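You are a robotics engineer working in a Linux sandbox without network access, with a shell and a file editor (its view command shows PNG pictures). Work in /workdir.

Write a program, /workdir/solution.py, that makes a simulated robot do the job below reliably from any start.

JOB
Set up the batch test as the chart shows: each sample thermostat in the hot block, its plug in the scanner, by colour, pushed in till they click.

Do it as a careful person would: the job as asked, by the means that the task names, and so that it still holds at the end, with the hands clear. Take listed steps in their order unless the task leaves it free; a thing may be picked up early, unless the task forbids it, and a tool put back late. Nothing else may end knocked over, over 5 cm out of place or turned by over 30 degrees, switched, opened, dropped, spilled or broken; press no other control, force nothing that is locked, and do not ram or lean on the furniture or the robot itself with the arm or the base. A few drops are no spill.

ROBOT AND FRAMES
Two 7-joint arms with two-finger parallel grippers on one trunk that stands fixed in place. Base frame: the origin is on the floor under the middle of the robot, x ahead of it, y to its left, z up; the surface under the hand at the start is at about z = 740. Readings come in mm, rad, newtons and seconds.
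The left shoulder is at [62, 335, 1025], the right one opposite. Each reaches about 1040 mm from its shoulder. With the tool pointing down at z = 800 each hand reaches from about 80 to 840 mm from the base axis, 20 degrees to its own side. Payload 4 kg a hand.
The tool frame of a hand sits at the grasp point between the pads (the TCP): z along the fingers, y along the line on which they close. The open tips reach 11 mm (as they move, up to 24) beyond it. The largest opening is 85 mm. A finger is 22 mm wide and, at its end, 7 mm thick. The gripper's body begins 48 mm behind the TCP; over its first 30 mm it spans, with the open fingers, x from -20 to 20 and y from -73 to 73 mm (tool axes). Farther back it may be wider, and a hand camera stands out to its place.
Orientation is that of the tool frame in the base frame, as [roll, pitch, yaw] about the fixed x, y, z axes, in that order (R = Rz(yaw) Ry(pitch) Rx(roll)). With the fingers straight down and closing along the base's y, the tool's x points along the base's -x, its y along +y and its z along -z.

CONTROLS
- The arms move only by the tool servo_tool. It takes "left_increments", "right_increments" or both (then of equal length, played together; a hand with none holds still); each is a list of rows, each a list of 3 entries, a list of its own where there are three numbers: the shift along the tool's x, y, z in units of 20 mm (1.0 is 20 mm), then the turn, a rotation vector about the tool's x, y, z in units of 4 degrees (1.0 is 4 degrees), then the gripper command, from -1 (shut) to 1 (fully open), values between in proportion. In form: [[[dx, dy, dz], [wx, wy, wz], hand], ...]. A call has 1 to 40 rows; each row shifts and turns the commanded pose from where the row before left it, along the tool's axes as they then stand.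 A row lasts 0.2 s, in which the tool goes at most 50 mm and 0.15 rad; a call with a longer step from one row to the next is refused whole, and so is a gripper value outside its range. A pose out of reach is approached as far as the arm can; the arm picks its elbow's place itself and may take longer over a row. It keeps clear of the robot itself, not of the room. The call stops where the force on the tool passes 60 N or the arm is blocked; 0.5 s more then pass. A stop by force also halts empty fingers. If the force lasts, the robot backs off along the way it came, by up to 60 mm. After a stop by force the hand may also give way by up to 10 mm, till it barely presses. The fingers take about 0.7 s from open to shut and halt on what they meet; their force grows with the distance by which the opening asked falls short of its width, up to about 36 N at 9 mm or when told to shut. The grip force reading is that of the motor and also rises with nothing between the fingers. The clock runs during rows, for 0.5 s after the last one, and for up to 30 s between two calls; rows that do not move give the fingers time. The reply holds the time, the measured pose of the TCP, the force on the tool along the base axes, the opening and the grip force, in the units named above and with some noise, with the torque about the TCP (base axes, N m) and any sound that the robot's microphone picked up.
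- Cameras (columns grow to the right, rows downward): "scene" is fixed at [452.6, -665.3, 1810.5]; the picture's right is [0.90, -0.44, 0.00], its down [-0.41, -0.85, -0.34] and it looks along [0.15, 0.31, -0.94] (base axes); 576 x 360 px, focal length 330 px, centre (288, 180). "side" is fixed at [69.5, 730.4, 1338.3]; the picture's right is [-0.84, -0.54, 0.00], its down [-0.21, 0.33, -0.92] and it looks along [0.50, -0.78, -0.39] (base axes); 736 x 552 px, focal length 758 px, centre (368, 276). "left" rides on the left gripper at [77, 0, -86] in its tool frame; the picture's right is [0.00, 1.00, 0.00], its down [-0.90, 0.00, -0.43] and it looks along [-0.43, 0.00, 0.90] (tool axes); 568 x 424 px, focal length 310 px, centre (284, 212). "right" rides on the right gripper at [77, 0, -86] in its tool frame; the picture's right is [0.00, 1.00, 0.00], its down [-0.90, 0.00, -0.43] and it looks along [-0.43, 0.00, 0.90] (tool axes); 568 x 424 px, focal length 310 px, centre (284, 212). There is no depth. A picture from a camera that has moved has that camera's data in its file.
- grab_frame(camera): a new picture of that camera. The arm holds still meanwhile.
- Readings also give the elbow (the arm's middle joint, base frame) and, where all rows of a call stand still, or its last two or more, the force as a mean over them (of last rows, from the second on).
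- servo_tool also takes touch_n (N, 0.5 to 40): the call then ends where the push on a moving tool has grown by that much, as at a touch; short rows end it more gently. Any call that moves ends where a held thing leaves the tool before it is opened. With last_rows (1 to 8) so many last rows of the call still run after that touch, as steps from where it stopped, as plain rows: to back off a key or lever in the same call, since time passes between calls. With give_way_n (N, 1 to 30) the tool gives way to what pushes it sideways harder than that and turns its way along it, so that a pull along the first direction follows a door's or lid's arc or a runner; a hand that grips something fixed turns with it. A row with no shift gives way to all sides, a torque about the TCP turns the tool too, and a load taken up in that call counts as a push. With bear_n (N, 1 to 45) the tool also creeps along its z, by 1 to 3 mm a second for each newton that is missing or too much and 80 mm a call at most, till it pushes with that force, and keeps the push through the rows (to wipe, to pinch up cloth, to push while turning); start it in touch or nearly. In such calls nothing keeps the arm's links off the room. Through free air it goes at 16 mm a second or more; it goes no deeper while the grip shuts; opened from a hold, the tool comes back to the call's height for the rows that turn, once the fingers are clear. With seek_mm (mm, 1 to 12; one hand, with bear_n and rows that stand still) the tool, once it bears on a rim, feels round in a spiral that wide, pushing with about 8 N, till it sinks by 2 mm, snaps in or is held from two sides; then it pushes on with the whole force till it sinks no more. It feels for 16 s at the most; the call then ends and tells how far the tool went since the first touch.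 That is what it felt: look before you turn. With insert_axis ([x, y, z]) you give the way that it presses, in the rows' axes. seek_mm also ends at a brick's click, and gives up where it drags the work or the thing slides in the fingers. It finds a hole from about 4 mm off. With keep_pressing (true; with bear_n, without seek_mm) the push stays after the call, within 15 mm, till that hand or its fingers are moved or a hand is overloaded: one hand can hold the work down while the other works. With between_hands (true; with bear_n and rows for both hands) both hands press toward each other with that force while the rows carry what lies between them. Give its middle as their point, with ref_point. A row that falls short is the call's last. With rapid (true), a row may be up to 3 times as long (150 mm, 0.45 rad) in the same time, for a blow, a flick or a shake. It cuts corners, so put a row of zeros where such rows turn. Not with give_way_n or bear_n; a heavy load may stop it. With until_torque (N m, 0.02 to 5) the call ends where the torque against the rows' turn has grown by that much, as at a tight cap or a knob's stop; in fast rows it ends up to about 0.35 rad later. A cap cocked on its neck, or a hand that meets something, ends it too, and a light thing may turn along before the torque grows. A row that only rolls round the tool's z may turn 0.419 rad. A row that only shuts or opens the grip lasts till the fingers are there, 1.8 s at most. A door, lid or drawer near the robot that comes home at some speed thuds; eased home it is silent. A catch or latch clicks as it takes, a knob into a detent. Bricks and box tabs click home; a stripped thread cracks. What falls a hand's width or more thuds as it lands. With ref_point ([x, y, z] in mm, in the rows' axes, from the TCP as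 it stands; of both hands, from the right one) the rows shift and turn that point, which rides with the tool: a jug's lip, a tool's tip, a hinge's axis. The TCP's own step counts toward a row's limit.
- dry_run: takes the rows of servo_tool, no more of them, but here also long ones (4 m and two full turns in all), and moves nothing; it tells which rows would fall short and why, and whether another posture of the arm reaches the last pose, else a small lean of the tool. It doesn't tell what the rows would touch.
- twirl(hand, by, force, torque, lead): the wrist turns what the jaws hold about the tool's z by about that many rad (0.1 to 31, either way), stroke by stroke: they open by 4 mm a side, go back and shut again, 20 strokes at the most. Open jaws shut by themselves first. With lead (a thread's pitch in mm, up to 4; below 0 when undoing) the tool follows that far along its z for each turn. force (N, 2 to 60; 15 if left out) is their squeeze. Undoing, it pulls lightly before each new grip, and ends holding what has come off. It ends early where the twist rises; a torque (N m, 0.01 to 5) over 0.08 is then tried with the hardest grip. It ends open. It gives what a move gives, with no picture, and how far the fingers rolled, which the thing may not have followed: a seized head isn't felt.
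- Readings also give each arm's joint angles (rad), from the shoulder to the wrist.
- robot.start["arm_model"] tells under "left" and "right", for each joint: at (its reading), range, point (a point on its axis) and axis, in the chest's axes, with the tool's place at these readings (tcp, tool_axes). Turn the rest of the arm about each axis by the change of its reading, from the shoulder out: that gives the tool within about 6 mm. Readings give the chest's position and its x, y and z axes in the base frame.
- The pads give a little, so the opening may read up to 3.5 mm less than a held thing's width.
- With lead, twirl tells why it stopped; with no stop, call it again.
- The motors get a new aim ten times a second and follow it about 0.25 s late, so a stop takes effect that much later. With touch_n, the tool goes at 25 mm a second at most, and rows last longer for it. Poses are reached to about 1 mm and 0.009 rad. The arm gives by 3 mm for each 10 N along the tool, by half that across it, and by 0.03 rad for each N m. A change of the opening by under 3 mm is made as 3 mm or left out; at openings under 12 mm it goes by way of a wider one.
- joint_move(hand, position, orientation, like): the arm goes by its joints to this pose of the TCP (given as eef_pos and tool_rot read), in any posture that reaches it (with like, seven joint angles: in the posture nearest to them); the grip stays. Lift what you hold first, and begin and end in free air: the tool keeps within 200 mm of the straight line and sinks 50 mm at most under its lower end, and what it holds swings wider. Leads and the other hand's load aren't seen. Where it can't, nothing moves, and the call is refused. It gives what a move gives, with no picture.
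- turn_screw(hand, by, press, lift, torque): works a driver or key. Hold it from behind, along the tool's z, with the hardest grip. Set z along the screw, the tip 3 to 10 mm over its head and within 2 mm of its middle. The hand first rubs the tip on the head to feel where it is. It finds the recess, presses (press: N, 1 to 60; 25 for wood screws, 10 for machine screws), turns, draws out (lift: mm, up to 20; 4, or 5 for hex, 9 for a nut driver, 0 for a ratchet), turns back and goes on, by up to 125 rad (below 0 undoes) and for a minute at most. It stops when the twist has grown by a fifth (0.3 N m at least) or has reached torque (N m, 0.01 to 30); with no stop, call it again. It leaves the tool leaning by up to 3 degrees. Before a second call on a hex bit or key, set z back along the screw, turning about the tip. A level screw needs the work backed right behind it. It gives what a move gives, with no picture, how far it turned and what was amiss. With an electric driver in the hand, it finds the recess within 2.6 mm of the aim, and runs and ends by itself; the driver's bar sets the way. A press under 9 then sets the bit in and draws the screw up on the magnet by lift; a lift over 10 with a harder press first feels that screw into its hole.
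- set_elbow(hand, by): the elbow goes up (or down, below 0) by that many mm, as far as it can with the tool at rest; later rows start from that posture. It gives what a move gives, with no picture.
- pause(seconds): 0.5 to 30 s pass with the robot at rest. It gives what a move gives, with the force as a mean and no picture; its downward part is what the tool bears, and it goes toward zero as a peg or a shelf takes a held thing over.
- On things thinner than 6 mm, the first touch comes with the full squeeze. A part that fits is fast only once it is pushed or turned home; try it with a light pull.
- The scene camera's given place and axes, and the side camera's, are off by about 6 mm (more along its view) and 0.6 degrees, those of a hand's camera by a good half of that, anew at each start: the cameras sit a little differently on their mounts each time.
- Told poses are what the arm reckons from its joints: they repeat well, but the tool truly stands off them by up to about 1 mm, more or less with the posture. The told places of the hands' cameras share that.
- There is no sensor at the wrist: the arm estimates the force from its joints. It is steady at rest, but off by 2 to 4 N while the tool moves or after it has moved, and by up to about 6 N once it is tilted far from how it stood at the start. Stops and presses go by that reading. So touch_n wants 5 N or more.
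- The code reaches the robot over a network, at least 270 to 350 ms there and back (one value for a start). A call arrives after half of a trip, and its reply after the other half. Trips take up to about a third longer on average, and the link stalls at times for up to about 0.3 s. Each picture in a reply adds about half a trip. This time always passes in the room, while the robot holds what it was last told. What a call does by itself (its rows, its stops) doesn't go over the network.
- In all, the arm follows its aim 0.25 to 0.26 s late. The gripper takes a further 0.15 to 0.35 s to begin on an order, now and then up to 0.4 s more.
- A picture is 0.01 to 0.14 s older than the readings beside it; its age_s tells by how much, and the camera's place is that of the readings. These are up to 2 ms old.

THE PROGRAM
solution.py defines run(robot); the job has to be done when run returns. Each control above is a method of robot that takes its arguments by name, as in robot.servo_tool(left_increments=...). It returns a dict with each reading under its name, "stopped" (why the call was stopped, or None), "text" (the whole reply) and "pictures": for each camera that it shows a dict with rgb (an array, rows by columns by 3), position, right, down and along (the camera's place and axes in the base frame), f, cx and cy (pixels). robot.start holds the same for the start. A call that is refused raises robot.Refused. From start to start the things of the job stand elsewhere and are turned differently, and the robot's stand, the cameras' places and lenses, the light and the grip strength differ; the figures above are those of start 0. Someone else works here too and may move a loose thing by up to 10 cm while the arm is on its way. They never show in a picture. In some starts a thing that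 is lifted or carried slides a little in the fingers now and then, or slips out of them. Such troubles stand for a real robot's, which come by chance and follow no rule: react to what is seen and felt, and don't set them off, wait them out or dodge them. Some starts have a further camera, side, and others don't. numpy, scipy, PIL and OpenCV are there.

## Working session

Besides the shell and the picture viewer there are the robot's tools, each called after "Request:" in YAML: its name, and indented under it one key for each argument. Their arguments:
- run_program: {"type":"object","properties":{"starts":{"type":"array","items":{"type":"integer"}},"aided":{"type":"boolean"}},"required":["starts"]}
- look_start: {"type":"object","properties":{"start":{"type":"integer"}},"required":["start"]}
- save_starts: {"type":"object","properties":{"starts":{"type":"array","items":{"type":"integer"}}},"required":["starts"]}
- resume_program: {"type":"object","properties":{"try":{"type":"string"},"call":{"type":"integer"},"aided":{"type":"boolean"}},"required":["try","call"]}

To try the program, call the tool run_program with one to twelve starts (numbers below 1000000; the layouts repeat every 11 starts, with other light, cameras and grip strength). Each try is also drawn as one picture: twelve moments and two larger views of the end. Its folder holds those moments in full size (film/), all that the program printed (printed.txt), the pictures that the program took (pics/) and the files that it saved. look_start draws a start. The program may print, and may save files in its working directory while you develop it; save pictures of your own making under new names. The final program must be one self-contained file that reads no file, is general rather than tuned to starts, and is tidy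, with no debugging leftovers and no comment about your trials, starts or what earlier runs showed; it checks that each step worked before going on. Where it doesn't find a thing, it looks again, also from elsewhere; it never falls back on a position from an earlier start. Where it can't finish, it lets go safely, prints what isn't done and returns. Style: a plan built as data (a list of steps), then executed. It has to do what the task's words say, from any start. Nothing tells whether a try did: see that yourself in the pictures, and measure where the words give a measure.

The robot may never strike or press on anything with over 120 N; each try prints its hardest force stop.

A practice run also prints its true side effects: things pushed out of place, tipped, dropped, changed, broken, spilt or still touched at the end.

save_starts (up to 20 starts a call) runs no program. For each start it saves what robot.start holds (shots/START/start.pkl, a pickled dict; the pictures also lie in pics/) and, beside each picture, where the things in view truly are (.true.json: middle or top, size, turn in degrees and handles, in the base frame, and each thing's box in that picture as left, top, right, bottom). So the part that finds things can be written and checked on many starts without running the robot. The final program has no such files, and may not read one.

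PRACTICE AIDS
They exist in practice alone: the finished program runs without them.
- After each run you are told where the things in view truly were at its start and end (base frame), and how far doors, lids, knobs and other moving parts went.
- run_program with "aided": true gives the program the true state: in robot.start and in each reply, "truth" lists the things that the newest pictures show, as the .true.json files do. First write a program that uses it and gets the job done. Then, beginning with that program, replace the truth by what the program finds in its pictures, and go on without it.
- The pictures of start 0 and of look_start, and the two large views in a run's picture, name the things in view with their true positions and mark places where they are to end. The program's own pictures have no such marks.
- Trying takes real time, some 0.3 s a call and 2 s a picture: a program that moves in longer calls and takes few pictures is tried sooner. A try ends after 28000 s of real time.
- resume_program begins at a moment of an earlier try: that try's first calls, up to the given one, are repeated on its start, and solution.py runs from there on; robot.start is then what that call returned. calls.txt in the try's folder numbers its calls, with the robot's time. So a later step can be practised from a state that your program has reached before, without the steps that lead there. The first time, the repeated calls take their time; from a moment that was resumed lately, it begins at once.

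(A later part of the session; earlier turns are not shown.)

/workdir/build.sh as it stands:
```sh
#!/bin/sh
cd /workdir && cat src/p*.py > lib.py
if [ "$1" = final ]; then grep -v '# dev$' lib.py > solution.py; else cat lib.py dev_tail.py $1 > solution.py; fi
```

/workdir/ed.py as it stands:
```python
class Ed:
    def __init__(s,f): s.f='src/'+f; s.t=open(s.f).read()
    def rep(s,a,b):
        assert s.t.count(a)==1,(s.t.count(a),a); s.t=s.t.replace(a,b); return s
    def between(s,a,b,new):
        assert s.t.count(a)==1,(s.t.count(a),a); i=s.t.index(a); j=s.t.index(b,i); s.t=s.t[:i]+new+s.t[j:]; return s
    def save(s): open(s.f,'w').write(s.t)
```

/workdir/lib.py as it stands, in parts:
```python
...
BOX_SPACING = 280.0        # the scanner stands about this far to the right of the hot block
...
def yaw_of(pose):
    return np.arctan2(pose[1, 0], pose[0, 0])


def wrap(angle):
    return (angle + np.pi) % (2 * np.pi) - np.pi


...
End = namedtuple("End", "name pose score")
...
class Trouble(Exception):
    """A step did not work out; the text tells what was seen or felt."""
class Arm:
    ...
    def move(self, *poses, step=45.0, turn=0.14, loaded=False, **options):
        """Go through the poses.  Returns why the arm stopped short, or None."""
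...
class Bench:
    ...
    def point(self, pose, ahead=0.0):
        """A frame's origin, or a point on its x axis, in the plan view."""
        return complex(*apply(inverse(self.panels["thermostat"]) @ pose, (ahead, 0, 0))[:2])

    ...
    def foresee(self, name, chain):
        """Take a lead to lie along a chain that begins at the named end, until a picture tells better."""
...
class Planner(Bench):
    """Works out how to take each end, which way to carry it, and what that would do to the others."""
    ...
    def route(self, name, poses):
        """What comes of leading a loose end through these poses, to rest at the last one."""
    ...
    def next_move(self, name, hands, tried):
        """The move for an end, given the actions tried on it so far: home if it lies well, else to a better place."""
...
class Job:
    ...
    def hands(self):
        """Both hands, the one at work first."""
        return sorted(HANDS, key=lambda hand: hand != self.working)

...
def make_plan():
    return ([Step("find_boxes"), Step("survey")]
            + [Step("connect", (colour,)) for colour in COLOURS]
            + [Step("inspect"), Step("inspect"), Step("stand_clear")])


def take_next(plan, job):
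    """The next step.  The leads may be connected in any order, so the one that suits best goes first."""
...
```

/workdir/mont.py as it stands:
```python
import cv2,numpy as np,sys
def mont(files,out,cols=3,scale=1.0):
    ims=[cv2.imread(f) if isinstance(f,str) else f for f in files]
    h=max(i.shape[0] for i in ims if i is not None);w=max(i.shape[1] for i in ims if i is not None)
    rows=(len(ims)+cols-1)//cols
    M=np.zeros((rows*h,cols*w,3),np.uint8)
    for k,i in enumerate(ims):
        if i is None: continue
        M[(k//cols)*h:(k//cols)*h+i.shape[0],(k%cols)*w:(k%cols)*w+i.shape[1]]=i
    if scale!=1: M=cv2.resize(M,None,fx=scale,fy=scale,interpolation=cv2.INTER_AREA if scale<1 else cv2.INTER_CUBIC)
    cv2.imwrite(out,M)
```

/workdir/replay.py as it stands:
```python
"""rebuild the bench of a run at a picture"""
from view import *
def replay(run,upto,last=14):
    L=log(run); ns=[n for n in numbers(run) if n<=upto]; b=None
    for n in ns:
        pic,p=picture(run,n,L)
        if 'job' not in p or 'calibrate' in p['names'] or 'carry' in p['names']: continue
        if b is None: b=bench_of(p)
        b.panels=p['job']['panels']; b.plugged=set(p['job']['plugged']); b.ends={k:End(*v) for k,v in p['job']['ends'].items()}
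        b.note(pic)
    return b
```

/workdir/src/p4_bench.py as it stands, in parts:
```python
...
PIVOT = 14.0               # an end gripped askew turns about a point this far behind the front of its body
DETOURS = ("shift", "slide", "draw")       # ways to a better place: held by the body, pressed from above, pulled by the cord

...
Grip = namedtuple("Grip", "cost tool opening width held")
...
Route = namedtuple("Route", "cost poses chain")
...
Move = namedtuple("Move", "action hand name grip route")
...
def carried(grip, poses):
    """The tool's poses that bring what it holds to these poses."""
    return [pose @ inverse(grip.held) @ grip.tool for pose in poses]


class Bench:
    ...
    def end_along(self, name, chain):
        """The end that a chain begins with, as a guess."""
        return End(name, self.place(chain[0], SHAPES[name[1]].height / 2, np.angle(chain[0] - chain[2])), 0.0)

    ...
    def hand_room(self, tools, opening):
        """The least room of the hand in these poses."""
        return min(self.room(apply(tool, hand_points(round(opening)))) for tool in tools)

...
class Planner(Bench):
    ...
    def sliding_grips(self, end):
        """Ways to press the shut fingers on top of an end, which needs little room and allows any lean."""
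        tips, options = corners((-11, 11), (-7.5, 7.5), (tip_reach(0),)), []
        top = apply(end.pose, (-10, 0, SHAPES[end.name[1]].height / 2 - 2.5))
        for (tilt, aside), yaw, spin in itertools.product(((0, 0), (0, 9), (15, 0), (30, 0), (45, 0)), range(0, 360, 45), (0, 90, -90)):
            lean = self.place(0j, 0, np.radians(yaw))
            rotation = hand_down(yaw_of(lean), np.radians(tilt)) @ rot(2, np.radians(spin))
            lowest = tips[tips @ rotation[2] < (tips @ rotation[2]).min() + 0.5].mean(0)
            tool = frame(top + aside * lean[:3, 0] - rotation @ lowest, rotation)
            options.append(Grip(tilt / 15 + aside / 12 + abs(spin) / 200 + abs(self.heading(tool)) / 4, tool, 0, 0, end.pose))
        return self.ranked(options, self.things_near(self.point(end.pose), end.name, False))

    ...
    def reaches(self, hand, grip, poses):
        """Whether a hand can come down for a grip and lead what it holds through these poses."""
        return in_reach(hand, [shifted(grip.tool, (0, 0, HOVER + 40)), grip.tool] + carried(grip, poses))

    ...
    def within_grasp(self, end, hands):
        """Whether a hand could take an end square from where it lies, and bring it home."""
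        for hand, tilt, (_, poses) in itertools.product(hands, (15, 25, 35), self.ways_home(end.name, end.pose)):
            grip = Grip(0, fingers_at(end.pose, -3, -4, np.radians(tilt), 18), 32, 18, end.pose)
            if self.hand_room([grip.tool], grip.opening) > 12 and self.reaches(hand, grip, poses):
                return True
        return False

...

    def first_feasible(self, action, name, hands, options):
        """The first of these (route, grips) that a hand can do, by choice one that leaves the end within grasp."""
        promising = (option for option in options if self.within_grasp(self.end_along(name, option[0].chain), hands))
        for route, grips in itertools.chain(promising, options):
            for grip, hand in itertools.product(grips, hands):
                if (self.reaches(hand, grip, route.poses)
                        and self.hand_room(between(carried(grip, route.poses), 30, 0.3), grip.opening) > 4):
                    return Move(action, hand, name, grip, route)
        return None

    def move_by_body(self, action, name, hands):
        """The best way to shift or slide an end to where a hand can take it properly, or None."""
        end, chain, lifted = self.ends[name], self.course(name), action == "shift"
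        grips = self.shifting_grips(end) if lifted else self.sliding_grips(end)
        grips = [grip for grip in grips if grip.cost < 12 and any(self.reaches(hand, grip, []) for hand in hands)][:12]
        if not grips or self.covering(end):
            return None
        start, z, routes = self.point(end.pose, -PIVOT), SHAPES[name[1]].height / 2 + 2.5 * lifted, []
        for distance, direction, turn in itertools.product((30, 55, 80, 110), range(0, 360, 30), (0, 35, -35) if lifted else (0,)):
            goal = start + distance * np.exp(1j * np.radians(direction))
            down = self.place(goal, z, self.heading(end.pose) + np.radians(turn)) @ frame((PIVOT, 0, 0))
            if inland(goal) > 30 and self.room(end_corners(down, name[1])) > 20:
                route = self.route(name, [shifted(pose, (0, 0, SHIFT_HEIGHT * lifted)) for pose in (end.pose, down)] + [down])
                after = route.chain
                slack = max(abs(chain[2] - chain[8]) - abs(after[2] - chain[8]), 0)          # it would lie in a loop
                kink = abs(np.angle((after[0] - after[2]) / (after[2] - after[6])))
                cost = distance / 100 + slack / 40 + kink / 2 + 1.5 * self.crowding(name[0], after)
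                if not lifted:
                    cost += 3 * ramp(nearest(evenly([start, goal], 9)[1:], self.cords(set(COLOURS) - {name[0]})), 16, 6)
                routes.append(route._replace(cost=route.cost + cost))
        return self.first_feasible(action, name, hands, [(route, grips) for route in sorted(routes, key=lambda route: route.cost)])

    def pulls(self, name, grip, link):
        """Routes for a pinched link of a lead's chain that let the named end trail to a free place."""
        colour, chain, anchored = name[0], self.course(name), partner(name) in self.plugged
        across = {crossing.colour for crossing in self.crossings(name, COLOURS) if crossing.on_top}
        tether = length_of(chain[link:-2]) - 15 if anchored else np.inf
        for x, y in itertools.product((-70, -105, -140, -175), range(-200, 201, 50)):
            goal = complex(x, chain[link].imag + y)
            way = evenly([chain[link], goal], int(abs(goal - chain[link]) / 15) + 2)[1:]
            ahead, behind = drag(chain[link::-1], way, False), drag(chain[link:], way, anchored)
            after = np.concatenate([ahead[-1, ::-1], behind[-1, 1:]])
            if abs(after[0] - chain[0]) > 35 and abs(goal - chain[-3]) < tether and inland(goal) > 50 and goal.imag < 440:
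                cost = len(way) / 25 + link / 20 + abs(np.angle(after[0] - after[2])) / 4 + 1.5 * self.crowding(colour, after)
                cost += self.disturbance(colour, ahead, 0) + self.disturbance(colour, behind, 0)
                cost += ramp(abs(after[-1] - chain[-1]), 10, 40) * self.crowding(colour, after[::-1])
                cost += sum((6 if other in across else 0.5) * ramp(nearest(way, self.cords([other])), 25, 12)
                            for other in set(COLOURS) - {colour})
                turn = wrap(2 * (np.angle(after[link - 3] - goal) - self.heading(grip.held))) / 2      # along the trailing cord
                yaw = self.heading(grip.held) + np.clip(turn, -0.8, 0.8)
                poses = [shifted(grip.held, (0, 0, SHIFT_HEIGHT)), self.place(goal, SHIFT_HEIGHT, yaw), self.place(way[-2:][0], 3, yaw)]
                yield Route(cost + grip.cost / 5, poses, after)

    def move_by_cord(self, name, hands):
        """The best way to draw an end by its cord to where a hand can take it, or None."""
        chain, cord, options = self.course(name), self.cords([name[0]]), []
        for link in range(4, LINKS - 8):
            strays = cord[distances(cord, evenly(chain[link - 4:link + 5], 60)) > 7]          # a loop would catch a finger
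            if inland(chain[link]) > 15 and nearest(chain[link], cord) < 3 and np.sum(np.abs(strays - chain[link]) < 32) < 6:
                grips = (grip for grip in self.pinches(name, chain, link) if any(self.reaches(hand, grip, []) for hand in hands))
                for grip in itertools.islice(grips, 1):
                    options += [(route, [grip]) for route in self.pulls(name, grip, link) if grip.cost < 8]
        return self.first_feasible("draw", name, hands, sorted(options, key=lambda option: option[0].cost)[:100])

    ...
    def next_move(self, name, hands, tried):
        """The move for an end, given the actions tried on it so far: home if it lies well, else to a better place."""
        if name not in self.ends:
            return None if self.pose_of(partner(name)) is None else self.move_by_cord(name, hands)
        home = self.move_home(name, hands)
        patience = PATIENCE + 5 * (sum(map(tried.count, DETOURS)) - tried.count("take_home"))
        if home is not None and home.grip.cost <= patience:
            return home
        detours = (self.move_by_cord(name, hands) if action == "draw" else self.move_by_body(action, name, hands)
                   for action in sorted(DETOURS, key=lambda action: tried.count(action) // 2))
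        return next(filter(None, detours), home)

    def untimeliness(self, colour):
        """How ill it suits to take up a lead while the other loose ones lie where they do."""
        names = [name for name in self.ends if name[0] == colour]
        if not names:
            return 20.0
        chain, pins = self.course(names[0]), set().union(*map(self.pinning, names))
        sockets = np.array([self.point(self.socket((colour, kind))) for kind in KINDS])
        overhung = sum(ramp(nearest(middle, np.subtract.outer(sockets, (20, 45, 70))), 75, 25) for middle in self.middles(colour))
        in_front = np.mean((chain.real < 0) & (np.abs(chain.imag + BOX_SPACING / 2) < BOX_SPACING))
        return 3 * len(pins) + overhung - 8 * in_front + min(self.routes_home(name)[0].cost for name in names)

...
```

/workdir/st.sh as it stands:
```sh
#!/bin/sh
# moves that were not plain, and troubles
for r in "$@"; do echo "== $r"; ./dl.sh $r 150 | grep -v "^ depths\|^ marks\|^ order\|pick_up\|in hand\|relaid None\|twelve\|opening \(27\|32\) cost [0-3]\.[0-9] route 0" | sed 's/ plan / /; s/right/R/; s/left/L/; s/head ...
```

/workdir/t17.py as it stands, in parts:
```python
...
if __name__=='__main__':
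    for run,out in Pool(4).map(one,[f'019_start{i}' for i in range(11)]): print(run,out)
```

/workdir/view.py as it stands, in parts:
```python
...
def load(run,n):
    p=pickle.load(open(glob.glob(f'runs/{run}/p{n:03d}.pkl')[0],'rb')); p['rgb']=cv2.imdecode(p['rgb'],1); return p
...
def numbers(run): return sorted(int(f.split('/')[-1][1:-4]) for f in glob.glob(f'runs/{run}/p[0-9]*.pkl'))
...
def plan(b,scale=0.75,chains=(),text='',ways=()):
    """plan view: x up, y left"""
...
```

```bash
cd /workdir && cat > t11.py <<'EOF'
"""benches after the survey of a run"""
from replay import *
for i in range(11):
    run=f'019_start{i}'; n=max(n for n in numbers(run) if 'survey' in load(run,n)['names']); b=replay(run,n)
    pickle.dump((b.panels,{k:tuple(v) for k,v in b.ends.items()},b.cells,b.beneath),open(f'v/bench{i}.pkl','wb'))
EOF
cat > t12.py <<'EOF'
"""simulate the planner on the surveyed layouts"""
from view import *
import view,time,io,contextlib,lib
def saved(i):
    panels,ends,cells,beneath=pickle.load(open(f'v/bench{i}.pkl','rb')); b=Planner(panels['thermostat']); b.panels=panels; b.ends={k:End(*v) for k,v in ends.items()}; b.cells=cells; b.beneath=beneath; return b
def text(b,m):
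    name=m.name
    s='%s%s:%s%.0f'%(name[0][0],name[1][0],m.hand[0].upper(),np.degrees(np.arccos(-m.grip.tool[2,2])))
    if name in b.ends:
        sw=np.degrees(wrap(yaw_of(m.grip.tool)-yaw_of(b.ends[name].pose))); s+=('' if abs(sw)<1 else 'sw%.0f'%sw)
    s+='(%.0f,%.1f)'%(m.grip.cost,m.route.cost)
    return s if m.action=='take_home' else '[%s %s]'%(m.action.upper(),s)
def show(b,m): return plan(b,0.6,[(m.name[0],m.route.chain)],text(b,m),[[b.point(m.grip.held)]+[b.point(p) for p in m.route.poses]])
class Sim(Job):
    def __init__(self,b):
        A=lib.Arm; lib.Arm=lambda *a:None; super().__init__(None); lib.Arm=A; self.bench=b; self.out=[]; self.ims=[]
    def search(self,name): pass
    def examine(self,name): pass
    def line_up(self,name):
        m=self.bench.next_move(name,self.hands(),self.tried[name])
        if m is None: raise Trouble('none')
        return m
    def perform(self,m):
        b=self.bench; self.tried[m.name].append(m.action); self.working=m.hand; self.ims.append(show(b,m)); self.out.append(text(b,m))
        if m.action=='take_home': b.plugged.add(m.name); del b.ends[m.name]; self.pushed_home.add(m.name)
        b.foresee(m.name,m.route.chain)
    def depth(self,name): return 0
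def simulate(i,b=None):
    job=Sim(b or saved(i)); t0=time.time(); todo=[s for s in make_plan() if s.action=='connect']
    with contextlib.redirect_stdout(io.StringIO()):
        while todo:
            step=take_next(todo,job); w=sum(job.waits.values())
            try: todo[:0]=getattr(job,step.action)(*step.arguments) or []
            except Trouble as t: job.out.append('!!%s %s'%(step.arguments,t))
            if sum(job.waits.values())>w: job.out.append('<%s waits>'%step.arguments[0][0])
    mont(job.ims,f'v/sim{i}.png',3); return '%s %.0fs %s'%(i,time.time()-t0,' '.join(job.out))
if __name__=='__main__':
    from multiprocessing import Pool
    for line in Pool(2).imap(simulate,[int(a) for a in sys.argv[1:] if a.isdigit()] or range(11)): print(line)
EOF
export OMP_NUM_THREADS=1; python t11.py; time python t12.py
```

```text
0 19s [SHIFT op:R12sw90(0,1.1)] op:R20(0,0.0) [SHIFT ot:R12sw-90(0,1.4)] ot:R20(2,0.0) bt:R20(0,0.0) bp:R20(0,0.0) wt:R20(0,0.0) wp:R20(0,0.0) [SHIFT gp:R25sw-90(1,0.4)] gp:R20(0,0.0) gt:R20(0,0.0) rt:R20(1,0.1) rp:R20(4,0.0) [SLIDE yp:L30sw-39(2,1.5)] yt:L30(4,0.0) yp:R30(2,0.0)
1 16s [SHIFT ot:L12sw-90(0,1.9)] ot:L20(1,0.3) [SHIFT op:R12sw90(0,1.4)] op:R20(0,0.0) bt:R20(0,0.0) bp:R20(0,0.0) yt:L20(0,0.0) yp:L35(3,0.0) gp:R20(0,0.0) gt:R20(0,0.0) wp:R20(0,0.0) wt:R20(0,0.0) rp:R20(0,0.1) rt:L20(0,0.0)
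2 21s op:R15(1,0.1) ot:R35sw-20(8,0.0) [DRAW bt:R10(1,1.4)] bt:R20(0,0.0) bp:R15(1,0.0) rt:R20(0,0.0) rp:R20(2,0.1) yt:R20(0,0.0) yp:R20(0,0.1) gp:R15(1,0.1) gt:R15(1,0.1) wp:R20(0,0.0) wt:R20(0,0.1)
3 26s bt:R20(0,0.0) bp:R15(1,0.0) [SHIFT op:R12sw90(0,0.5)] op:R20(0,0.1) ot:R15(1,0.0) wp:R20(0,0.0) [SHIFT wt:R12sw90(3,0.7)] wt:R20(0,0.1) gp:R20(0,0.1) gt:R20(0,0.1) [SLIDE rt:R45sw108(4,9.1)] <r waits> <y waits> [DRAW rt:R25sw101(2,8.2)] [SLIDE rp:R0sw150(2,1.7)] rt:R20(0,0.0) rp:R20(6,0.0) yt:R45(5,0.0) yp:R20(0,0.0)
4 21s bp:R20(0,0.0) bt:R35sw-20(8,0.3) [SHIFT op:R12sw90(0,0.4)] op:R20(0,0.0) ot:L20(0,0.0) [SLIDE rp:L45sw-75(3,1.3)] [SHIFT rt:L25sw-90(1,0.4)] rt:L20(0,0.0) rp:L25(1,0.1) yt:L20(0,0.0) yp:L20(0,0.0) gp:R20(0,0.0) gt:R20(0,0.0) [SLIDE wt:R15sw-93(2,1.5)] wp:R20(0,0.0) wt:R20(0,0.0)
5 17s op:R20(2,0.2) ot:R20(0,0.0) bt:R20(0,0.0) bp:R15(1,0.4) wt:R15(7,0.1) wp:R15(1,0.0) rp:R20(0,0.1) rt:R20(0,0.0) yt:R20(0,0.0) [SHIFT yp:R12sw90(1,0.5)] yp:R20(0,0.1) gp:R20(0,0.1) gt:R20(0,0.1)
6 15s op:R20(0,0.0) ot:R25(1,0.0) bt:R20(0,0.0) bp:R20(0,0.0) rt:L20(0,0.4) rp:L15(1,0.1) yt:L20(0,0.0) yp:L35sw-20(8,0.0) wp:R20(2,0.0) wt:R25(1,0.0) gp:R20(0,0.0) gt:R20(0,0.0)
7 13s op:R20(0,0.0) ot:R25(1,0.0) bt:R20(0,0.0) bp:R20(0,0.0) yt:L20(0,0.0) yp:L25(2,0.0) rt:L20(0,0.0) rp:L20(0,0.0) wp:R20(0,0.0) wt:R20(0,0.0) gp:R20(0,0.1) gt:R25(1,0.0)
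8 31s op:R20(0,0.0) ot:R20(0,0.0) bt:R20(0,0.0) [SHIFT bp:R12sw90(0,0.6)] bp:R15(1,0.0) wp:R15(1,0.0) [SHIFT wt:R12sw90(5,1.0)] wt:R20(0,0.0) [DRAW rp:R10sw-25(0,1.0)] rt:R15(2,0.1) rp:R20(0,0.0) gp:R15(1,0.1) gt:R15(1,0.1) [SLIDE yt:R45sw81(3,0.3)] [SLIDE yt:R45sw81(3,0.3)] [DRAW yt:R40sw100(3,3.0)] yt:R35(3,0.0) yp:R20(0,0.1)
9 12s ot:L20(0,0.0) op:L20(0,0.0) bt:L20(0,0.0) bp:R20(0,0.0) wt:R20(0,0.1) wp:R20(0,0.0) [SLIDE rp:L15sw50(2,1.5)] rt:L20(2,0.0) rp:L20(0,0.1) yt:L20(0,0.0) yp:L20(0,0.0) gp:R20(0,0.0) gt:R20(0,0.0)
10 10s op:R20(2,0.0) ot:R25(1,0.0) bt:R20(0,0.0) bp:R20(0,0.0) wp:R15(1,0.0) [SHIFT wt:R25sw90(4,0.6)] wt:R20(0,0.0) rt:L20(0,0.0) rp:L35sw-20(8,0.1) yt:L20(0,0.0) yp:L25(1,0.0) gp:R20(0,0.0) gt:R20(0,0.0)
real	1m43.967s
user	3m15.411s
sys	0m2.371s
```

```bash
cd /workdir && python - <<'EOF'
import cv2
im=cv2.imread('v/sim3.png'); print(im.shape); h=im.shape[0]//6
a=im[3*h:5*h]
im=cv2.imread('v/sim8.png'); h2=im.shape[0]//6
import numpy as np
cv2.imwrite('v/a.png',np.vstack([a,im[4*h2:]]))
EOF
```

```text
(1296, 1488, 3)
```

View /workdir/v/a.png

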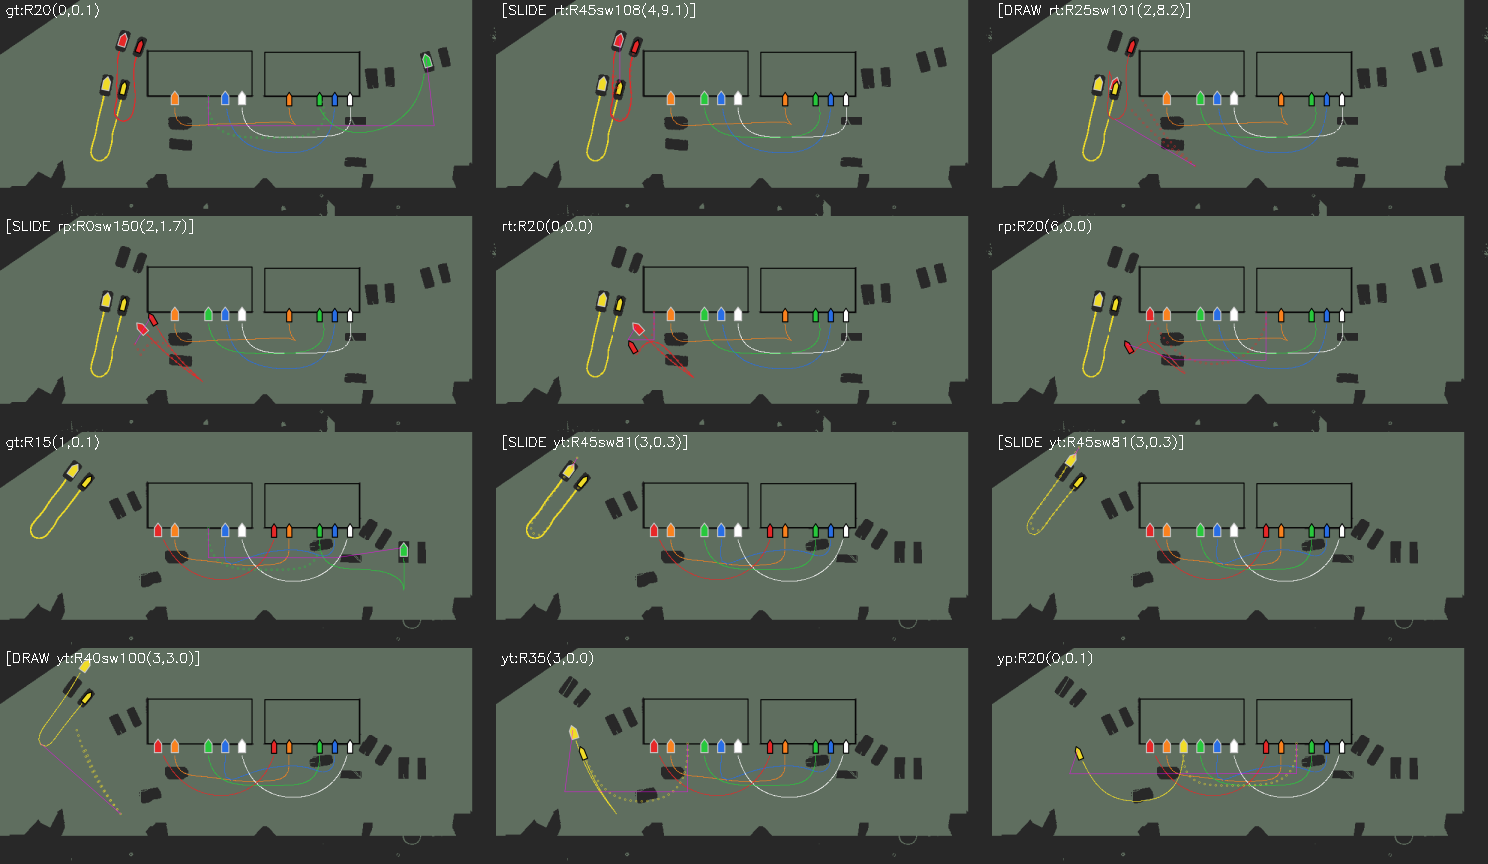

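```bash
cd /workdir && python - <<'EOF'
from ed import Ed
e=Ed('p4_bench.py')
e.between('''    def first_feasible(self''','''    def move_by_body''','''    def best_feasible(self, action, name, hands, options):
        """The best of these (route, grips) that a hand can do; one that leaves the end out of grasp counts as poor."""
        def rated(route):
            if self.within_grasp(self.end_along(name, route.chain), hands):
                return route
            return route._replace(cost=route.cost + 6 + abs(route.chain[0] - complex(-120, -BOX_SPACING / 2)) / 50)

        options = [(rated(route), grips) for route, grips in sorted(options, key=lambda option: option[0].cost)[:120]]
        for route, grips in sorted(options, key=lambda option: option[0].cost):
            for grip, hand in itertools.product(grips, hands):
                if (self.reaches(hand, grip, route.poses)
                        and self.hand_room(between(carried(grip, route.poses), 30, 0.3), grip.opening) > 4):
                    return Move(action, hand, name, grip, route)
        return None

''')
e.rep('''        return self.first_feasible(action, name, hands, [(route, grips) for route in sorted(routes, key=lambda route: route.cost)])''',
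'''        return self.best_feasible(action, name, hands, [(route, grips) for route in routes])''')
e.rep('''        return self.first_feasible("draw", name, hands, sorted(options, key=lambda option: option[0].cost)[:100])''','''        return self.best_feasible("draw", name, hands, options)''')
e.rep('''DETOURS = ("shift", "slide", "draw")       # ways to a better place: held by the body, pressed from above, pulled by the cord''',
'''# Ways to a better place (held by the body, pressed from above, pulled by the cord), with how unsure each one is.
DETOURS = {"shift": 0.0, "slide": 1.5, "draw": 2.0}''')
e.between('''        detours = (self.move_by_cord''','''    def untimeliness''','''        detours = [self.move_by_body("shift", name, hands), self.move_by_body("slide", name, hands), self.move_by_cord(name, hands)]
        return min(filter(None, detours), default=home,
                   key=lambda move: DETOURS[move.action] + 1.5 * tried.count(move.action) + move.route.cost + move.grip.cost / 3)

''')
e.rep("options.append(Grip(tilt / 15 + aside / 12","options.append(Grip(tilt / 8 + aside / 12")
e.rep("yield Route(cost + grip.cost / 5, poses, after)","yield Route(cost, poses, after)")
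e.save()
EOF
./build.sh; export OMP_NUM_THREADS=1; time python t12.py; ./st.sh 019_start0 019_start4 019_start8 019_start9 | cut -c1-120
```

```text
0 43s [SHIFT op:R12sw90(0,1.1)] op:R20(0,0.0) [SHIFT ot:R12sw-90(0,1.4)] ot:R20(2,0.0) bt:R20(0,0.0) bp:R20(0,0.0) wt:R20(0,0.0) wp:R20(0,0.0) [SHIFT gp:R25sw-90(1,0.4)] gp:R20(0,0.0) gt:R20(0,0.0) rt:R20(1,0.1) rp:R20(4,0.0) [DRAW yp:R10sw4(0,1.1)] yt:R25(1,0.0) yp:R20(0,0.0)
1 23s [SHIFT ot:L12sw-90(0,1.9)] ot:L20(1,0.3) [SHIFT op:R12sw90(0,1.4)] op:R20(0,0.0) bt:R20(0,0.0) bp:R20(0,0.0) yt:L20(0,0.0) yp:L35(3,0.0) gp:R20(0,0.0) gt:R20(0,0.0) wp:R20(0,0.0) wt:R20(0,0.0) rp:R20(0,0.1) rt:L20(0,0.0)
2 15s op:R15(1,0.1) ot:R35sw-20(8,0.0) [DRAW bt:R10(1,1.2)] bt:R20(0,0.0) bp:R15(1,0.0) rt:R20(0,0.0) rp:R20(2,0.1) yt:R20(0,0.0) yp:R20(0,0.1) gp:R15(1,0.1) gt:R15(1,0.1) wp:R20(0,0.0) wt:R20(0,0.1)
3 50s bt:R20(0,0.0) bp:R15(1,0.0) [SHIFT op:R12sw90(0,0.5)] op:R20(0,0.1) ot:R15(1,0.0) wp:R20(0,0.0) [SHIFT wt:R12sw90(3,0.7)] wt:R20(0,0.1) gp:R20(0,0.1) gt:R20(0,0.1) [DRAW rt:R40sw15(2,4.6)] [DRAW rp:R40sw10(6,2.1)] rt:R20(2,0.0) rp:R20(0,0.0) yt:R45(5,0.0) yp:R20(0,0.0)
4 48s bp:R20(0,0.0) bt:R35sw-20(8,0.3) [SHIFT op:R12sw90(0,0.4)] op:R20(0,0.0) ot:L20(0,0.0) [SLIDE rp:L45sw-75(6,1.3)] [SHIFT rt:L25sw-90(1,0.4)] rt:L20(0,0.0) rp:L25(1,0.1) yt:L20(0,0.0) yp:L20(0,0.0) gp:R20(0,0.0) gt:R20(0,0.0) [DRAW wt:R10sw-3(0,0.7)] wp:R20(0,0.1) wt:R20(0,0.0)
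5 25s op:R20(2,0.2) ot:R20(0,0.0) bt:R20(0,0.0) bp:R15(1,0.4) wt:R15(7,0.1) wp:R15(1,0.0) rp:R20(0,0.1) rt:R20(0,0.0) yt:R20(0,0.0) [SHIFT yp:R12sw90(1,0.5)] yp:R20(0,0.1) gp:R20(0,0.1) gt:R20(0,0.1)
6 10s op:R20(0,0.0) ot:R25(1,0.0) bt:R20(0,0.0) bp:R20(0,0.0) rt:L20(0,0.4) rp:L15(1,0.1) yt:L20(0,0.0) yp:L35sw-20(8,0.0) wp:R20(2,0.0) wt:R25(1,0.0) gp:R20(0,0.0) gt:R20(0,0.0)
7 9s op:R20(0,0.0) ot:R25(1,0.0) bt:R20(0,0.0) bp:R20(0,0.0) yt:L20(0,0.0) yp:L25(2,0.0) rt:L20(0,0.0) rp:L20(0,0.0) wp:R20(0,0.0) wt:R20(0,0.0) gp:R20(0,0.1) gt:R25(1,0.0)
8 59s op:R20(0,0.0) ot:R20(0,0.0) bt:R20(0,0.0) [SHIFT bp:R12sw90(0,0.6)] bp:R15(1,0.0) wp:R15(1,0.0) [SHIFT wt:R12sw90(5,1.0)] wt:R20(0,0.0) [DRAW rp:R10sw-25(0,0.9)] rt:R15(2,0.1) rp:R20(0,0.0) gp:R15(1,0.1) gt:R15(1,0.1) [DRAW yt:R40sw91(2,2.1)] [SLIDE yt:R30sw26(4,1.3)] yt:R35(5,0.0) [SHIFT yp:R45(2,0.6)] yp:R25(1,0.1)
9 18s ot:L20(0,0.0) op:L20(0,0.0) bt:L20(0,0.0) bp:R20(0,0.0) wt:R20(0,0.1) wp:R20(0,0.0) [DRAW rp:L10sw2(0,0.9)] rt:L20(0,0.1) rp:L20(2,0.0) yt:L20(0,0.0) yp:L20(0,0.0) gp:R20(0,0.0) gt:R20(0,0.0)
10 15s op:R20(2,0.0) ot:R25(1,0.0) bt:R20(0,0.0) bp:R20(0,0.0) wp:R15(1,0.0) [SHIFT wt:R25sw90(4,0.6)] wt:R20(0,0.0) rt:L20(0,0.0) rp:L35sw-20(8,0.1) yt:L20(0,0.0) yp:L25(1,0.0) gp:R20(0,0.0) gt:R20(0,0.0)
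== 019_start0
 op R home (-37-323j) hd -52 tilt 25 op 48 cost 8.3 route 0.00
 ot R shift (-32+137j) hd -4 tilt 12 op 50 cost 0.5 route 1.46 [-80.+109.j]
 ot R shift (-34+125j) hd 2 tilt 12 op 50 cost 0.5 route 1.50 [-82.+97.j]
 gp R shift (-76-378j) hd 27 tilt 12 op 50 cost 0.5 route 0.90 [-111.-364.j]
 yp R draw (-17+172j) hd -1 tilt 10 op 24 cost 0.4 route 1.19 [-175.+172.j]
== 019_start4
 bt R home (-31+72j) hd 37 tilt 25 op 60 cost 8.3 route 0.27
 .92 dry_run line_up R hand would fall short: row 2, 3, 4, 5 (row 2: joint 7 at its end (1 is at the shoulder); short by
plug_in blue thermostat: the fingers shut to 0.0 mm on it
 bt L shift (-47+78j) hd 179 tilt 12 op 50 cost 0.5 route 1.64 [-150.+21.j]
 op L home (-53-375j) hd -48 tilt 30 op 48 cost 9.6 route 0.00
 op R shift (-60-379j) hd 3 tilt 12 op 50 cost 0.5 route 0.45 [-98.-377.j]
 rp L draw (-21+131j) hd -19 tilt 10 op 29 cost 1.8 route 2.81 [-70.+331.j]
 wt R draw (-55-434j) hd -3 tilt 10 op 24 cost 0.4 route 0.86 [-175.-434.j]
 wt R home (-49-435j) hd -1 tilt 20 op 26 cost 4.5 route 0.00
 yt L home (18+322j) hd -11 tilt 25 op 26 cost 6.0 route 0.00
 rp L home (47+201j) hd -1 tilt 20 op 36 cost 5.7 route 0.05
== 019_start8
 bp R shift (-40-317j) hd 9 tilt 12 op 50 cost 0.5 route 0.58 [-96.-343.j]
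 wt R shift (4-428j) hd 60 tilt 35 op 50 cost 6.7 route 0.94 [37.-503.j]
 rp R draw (-38+147j) hd -0 tilt 10 op 24 cost 0.4 route 1.04 [-175.+146.j]
 rp R home (-47+154j) hd 18 tilt 15 op 27 cost 9.8 route 0.00
 yt R draw (-22+414j) hd 56 tilt 40 op 24 cost 2.1 route 2.31 [-140.+214.j]
 yt R home (45+308j) hd 74 tilt 30 op 60 cost 13.3 route 0.00
plug_in yellow thermostat: the fingers shut to 0.0 mm on it
 yt R home (42+316j) hd 80 tilt 30 op 60 cost 9.3 route 0.00
plug_in yellow thermostat: the fingers shut to 0.0 mm on it
== 019_start9
 rp L home (56+159j) hd -42 tilt 30 op 48 cost 9.6 route 0.05
 gp R home (-85-576j) hd -43 tilt 20 op 21 cost 5.0 route 0.00
real	2m49.879s
user	5m13.129s
sys	0m1.883s
```

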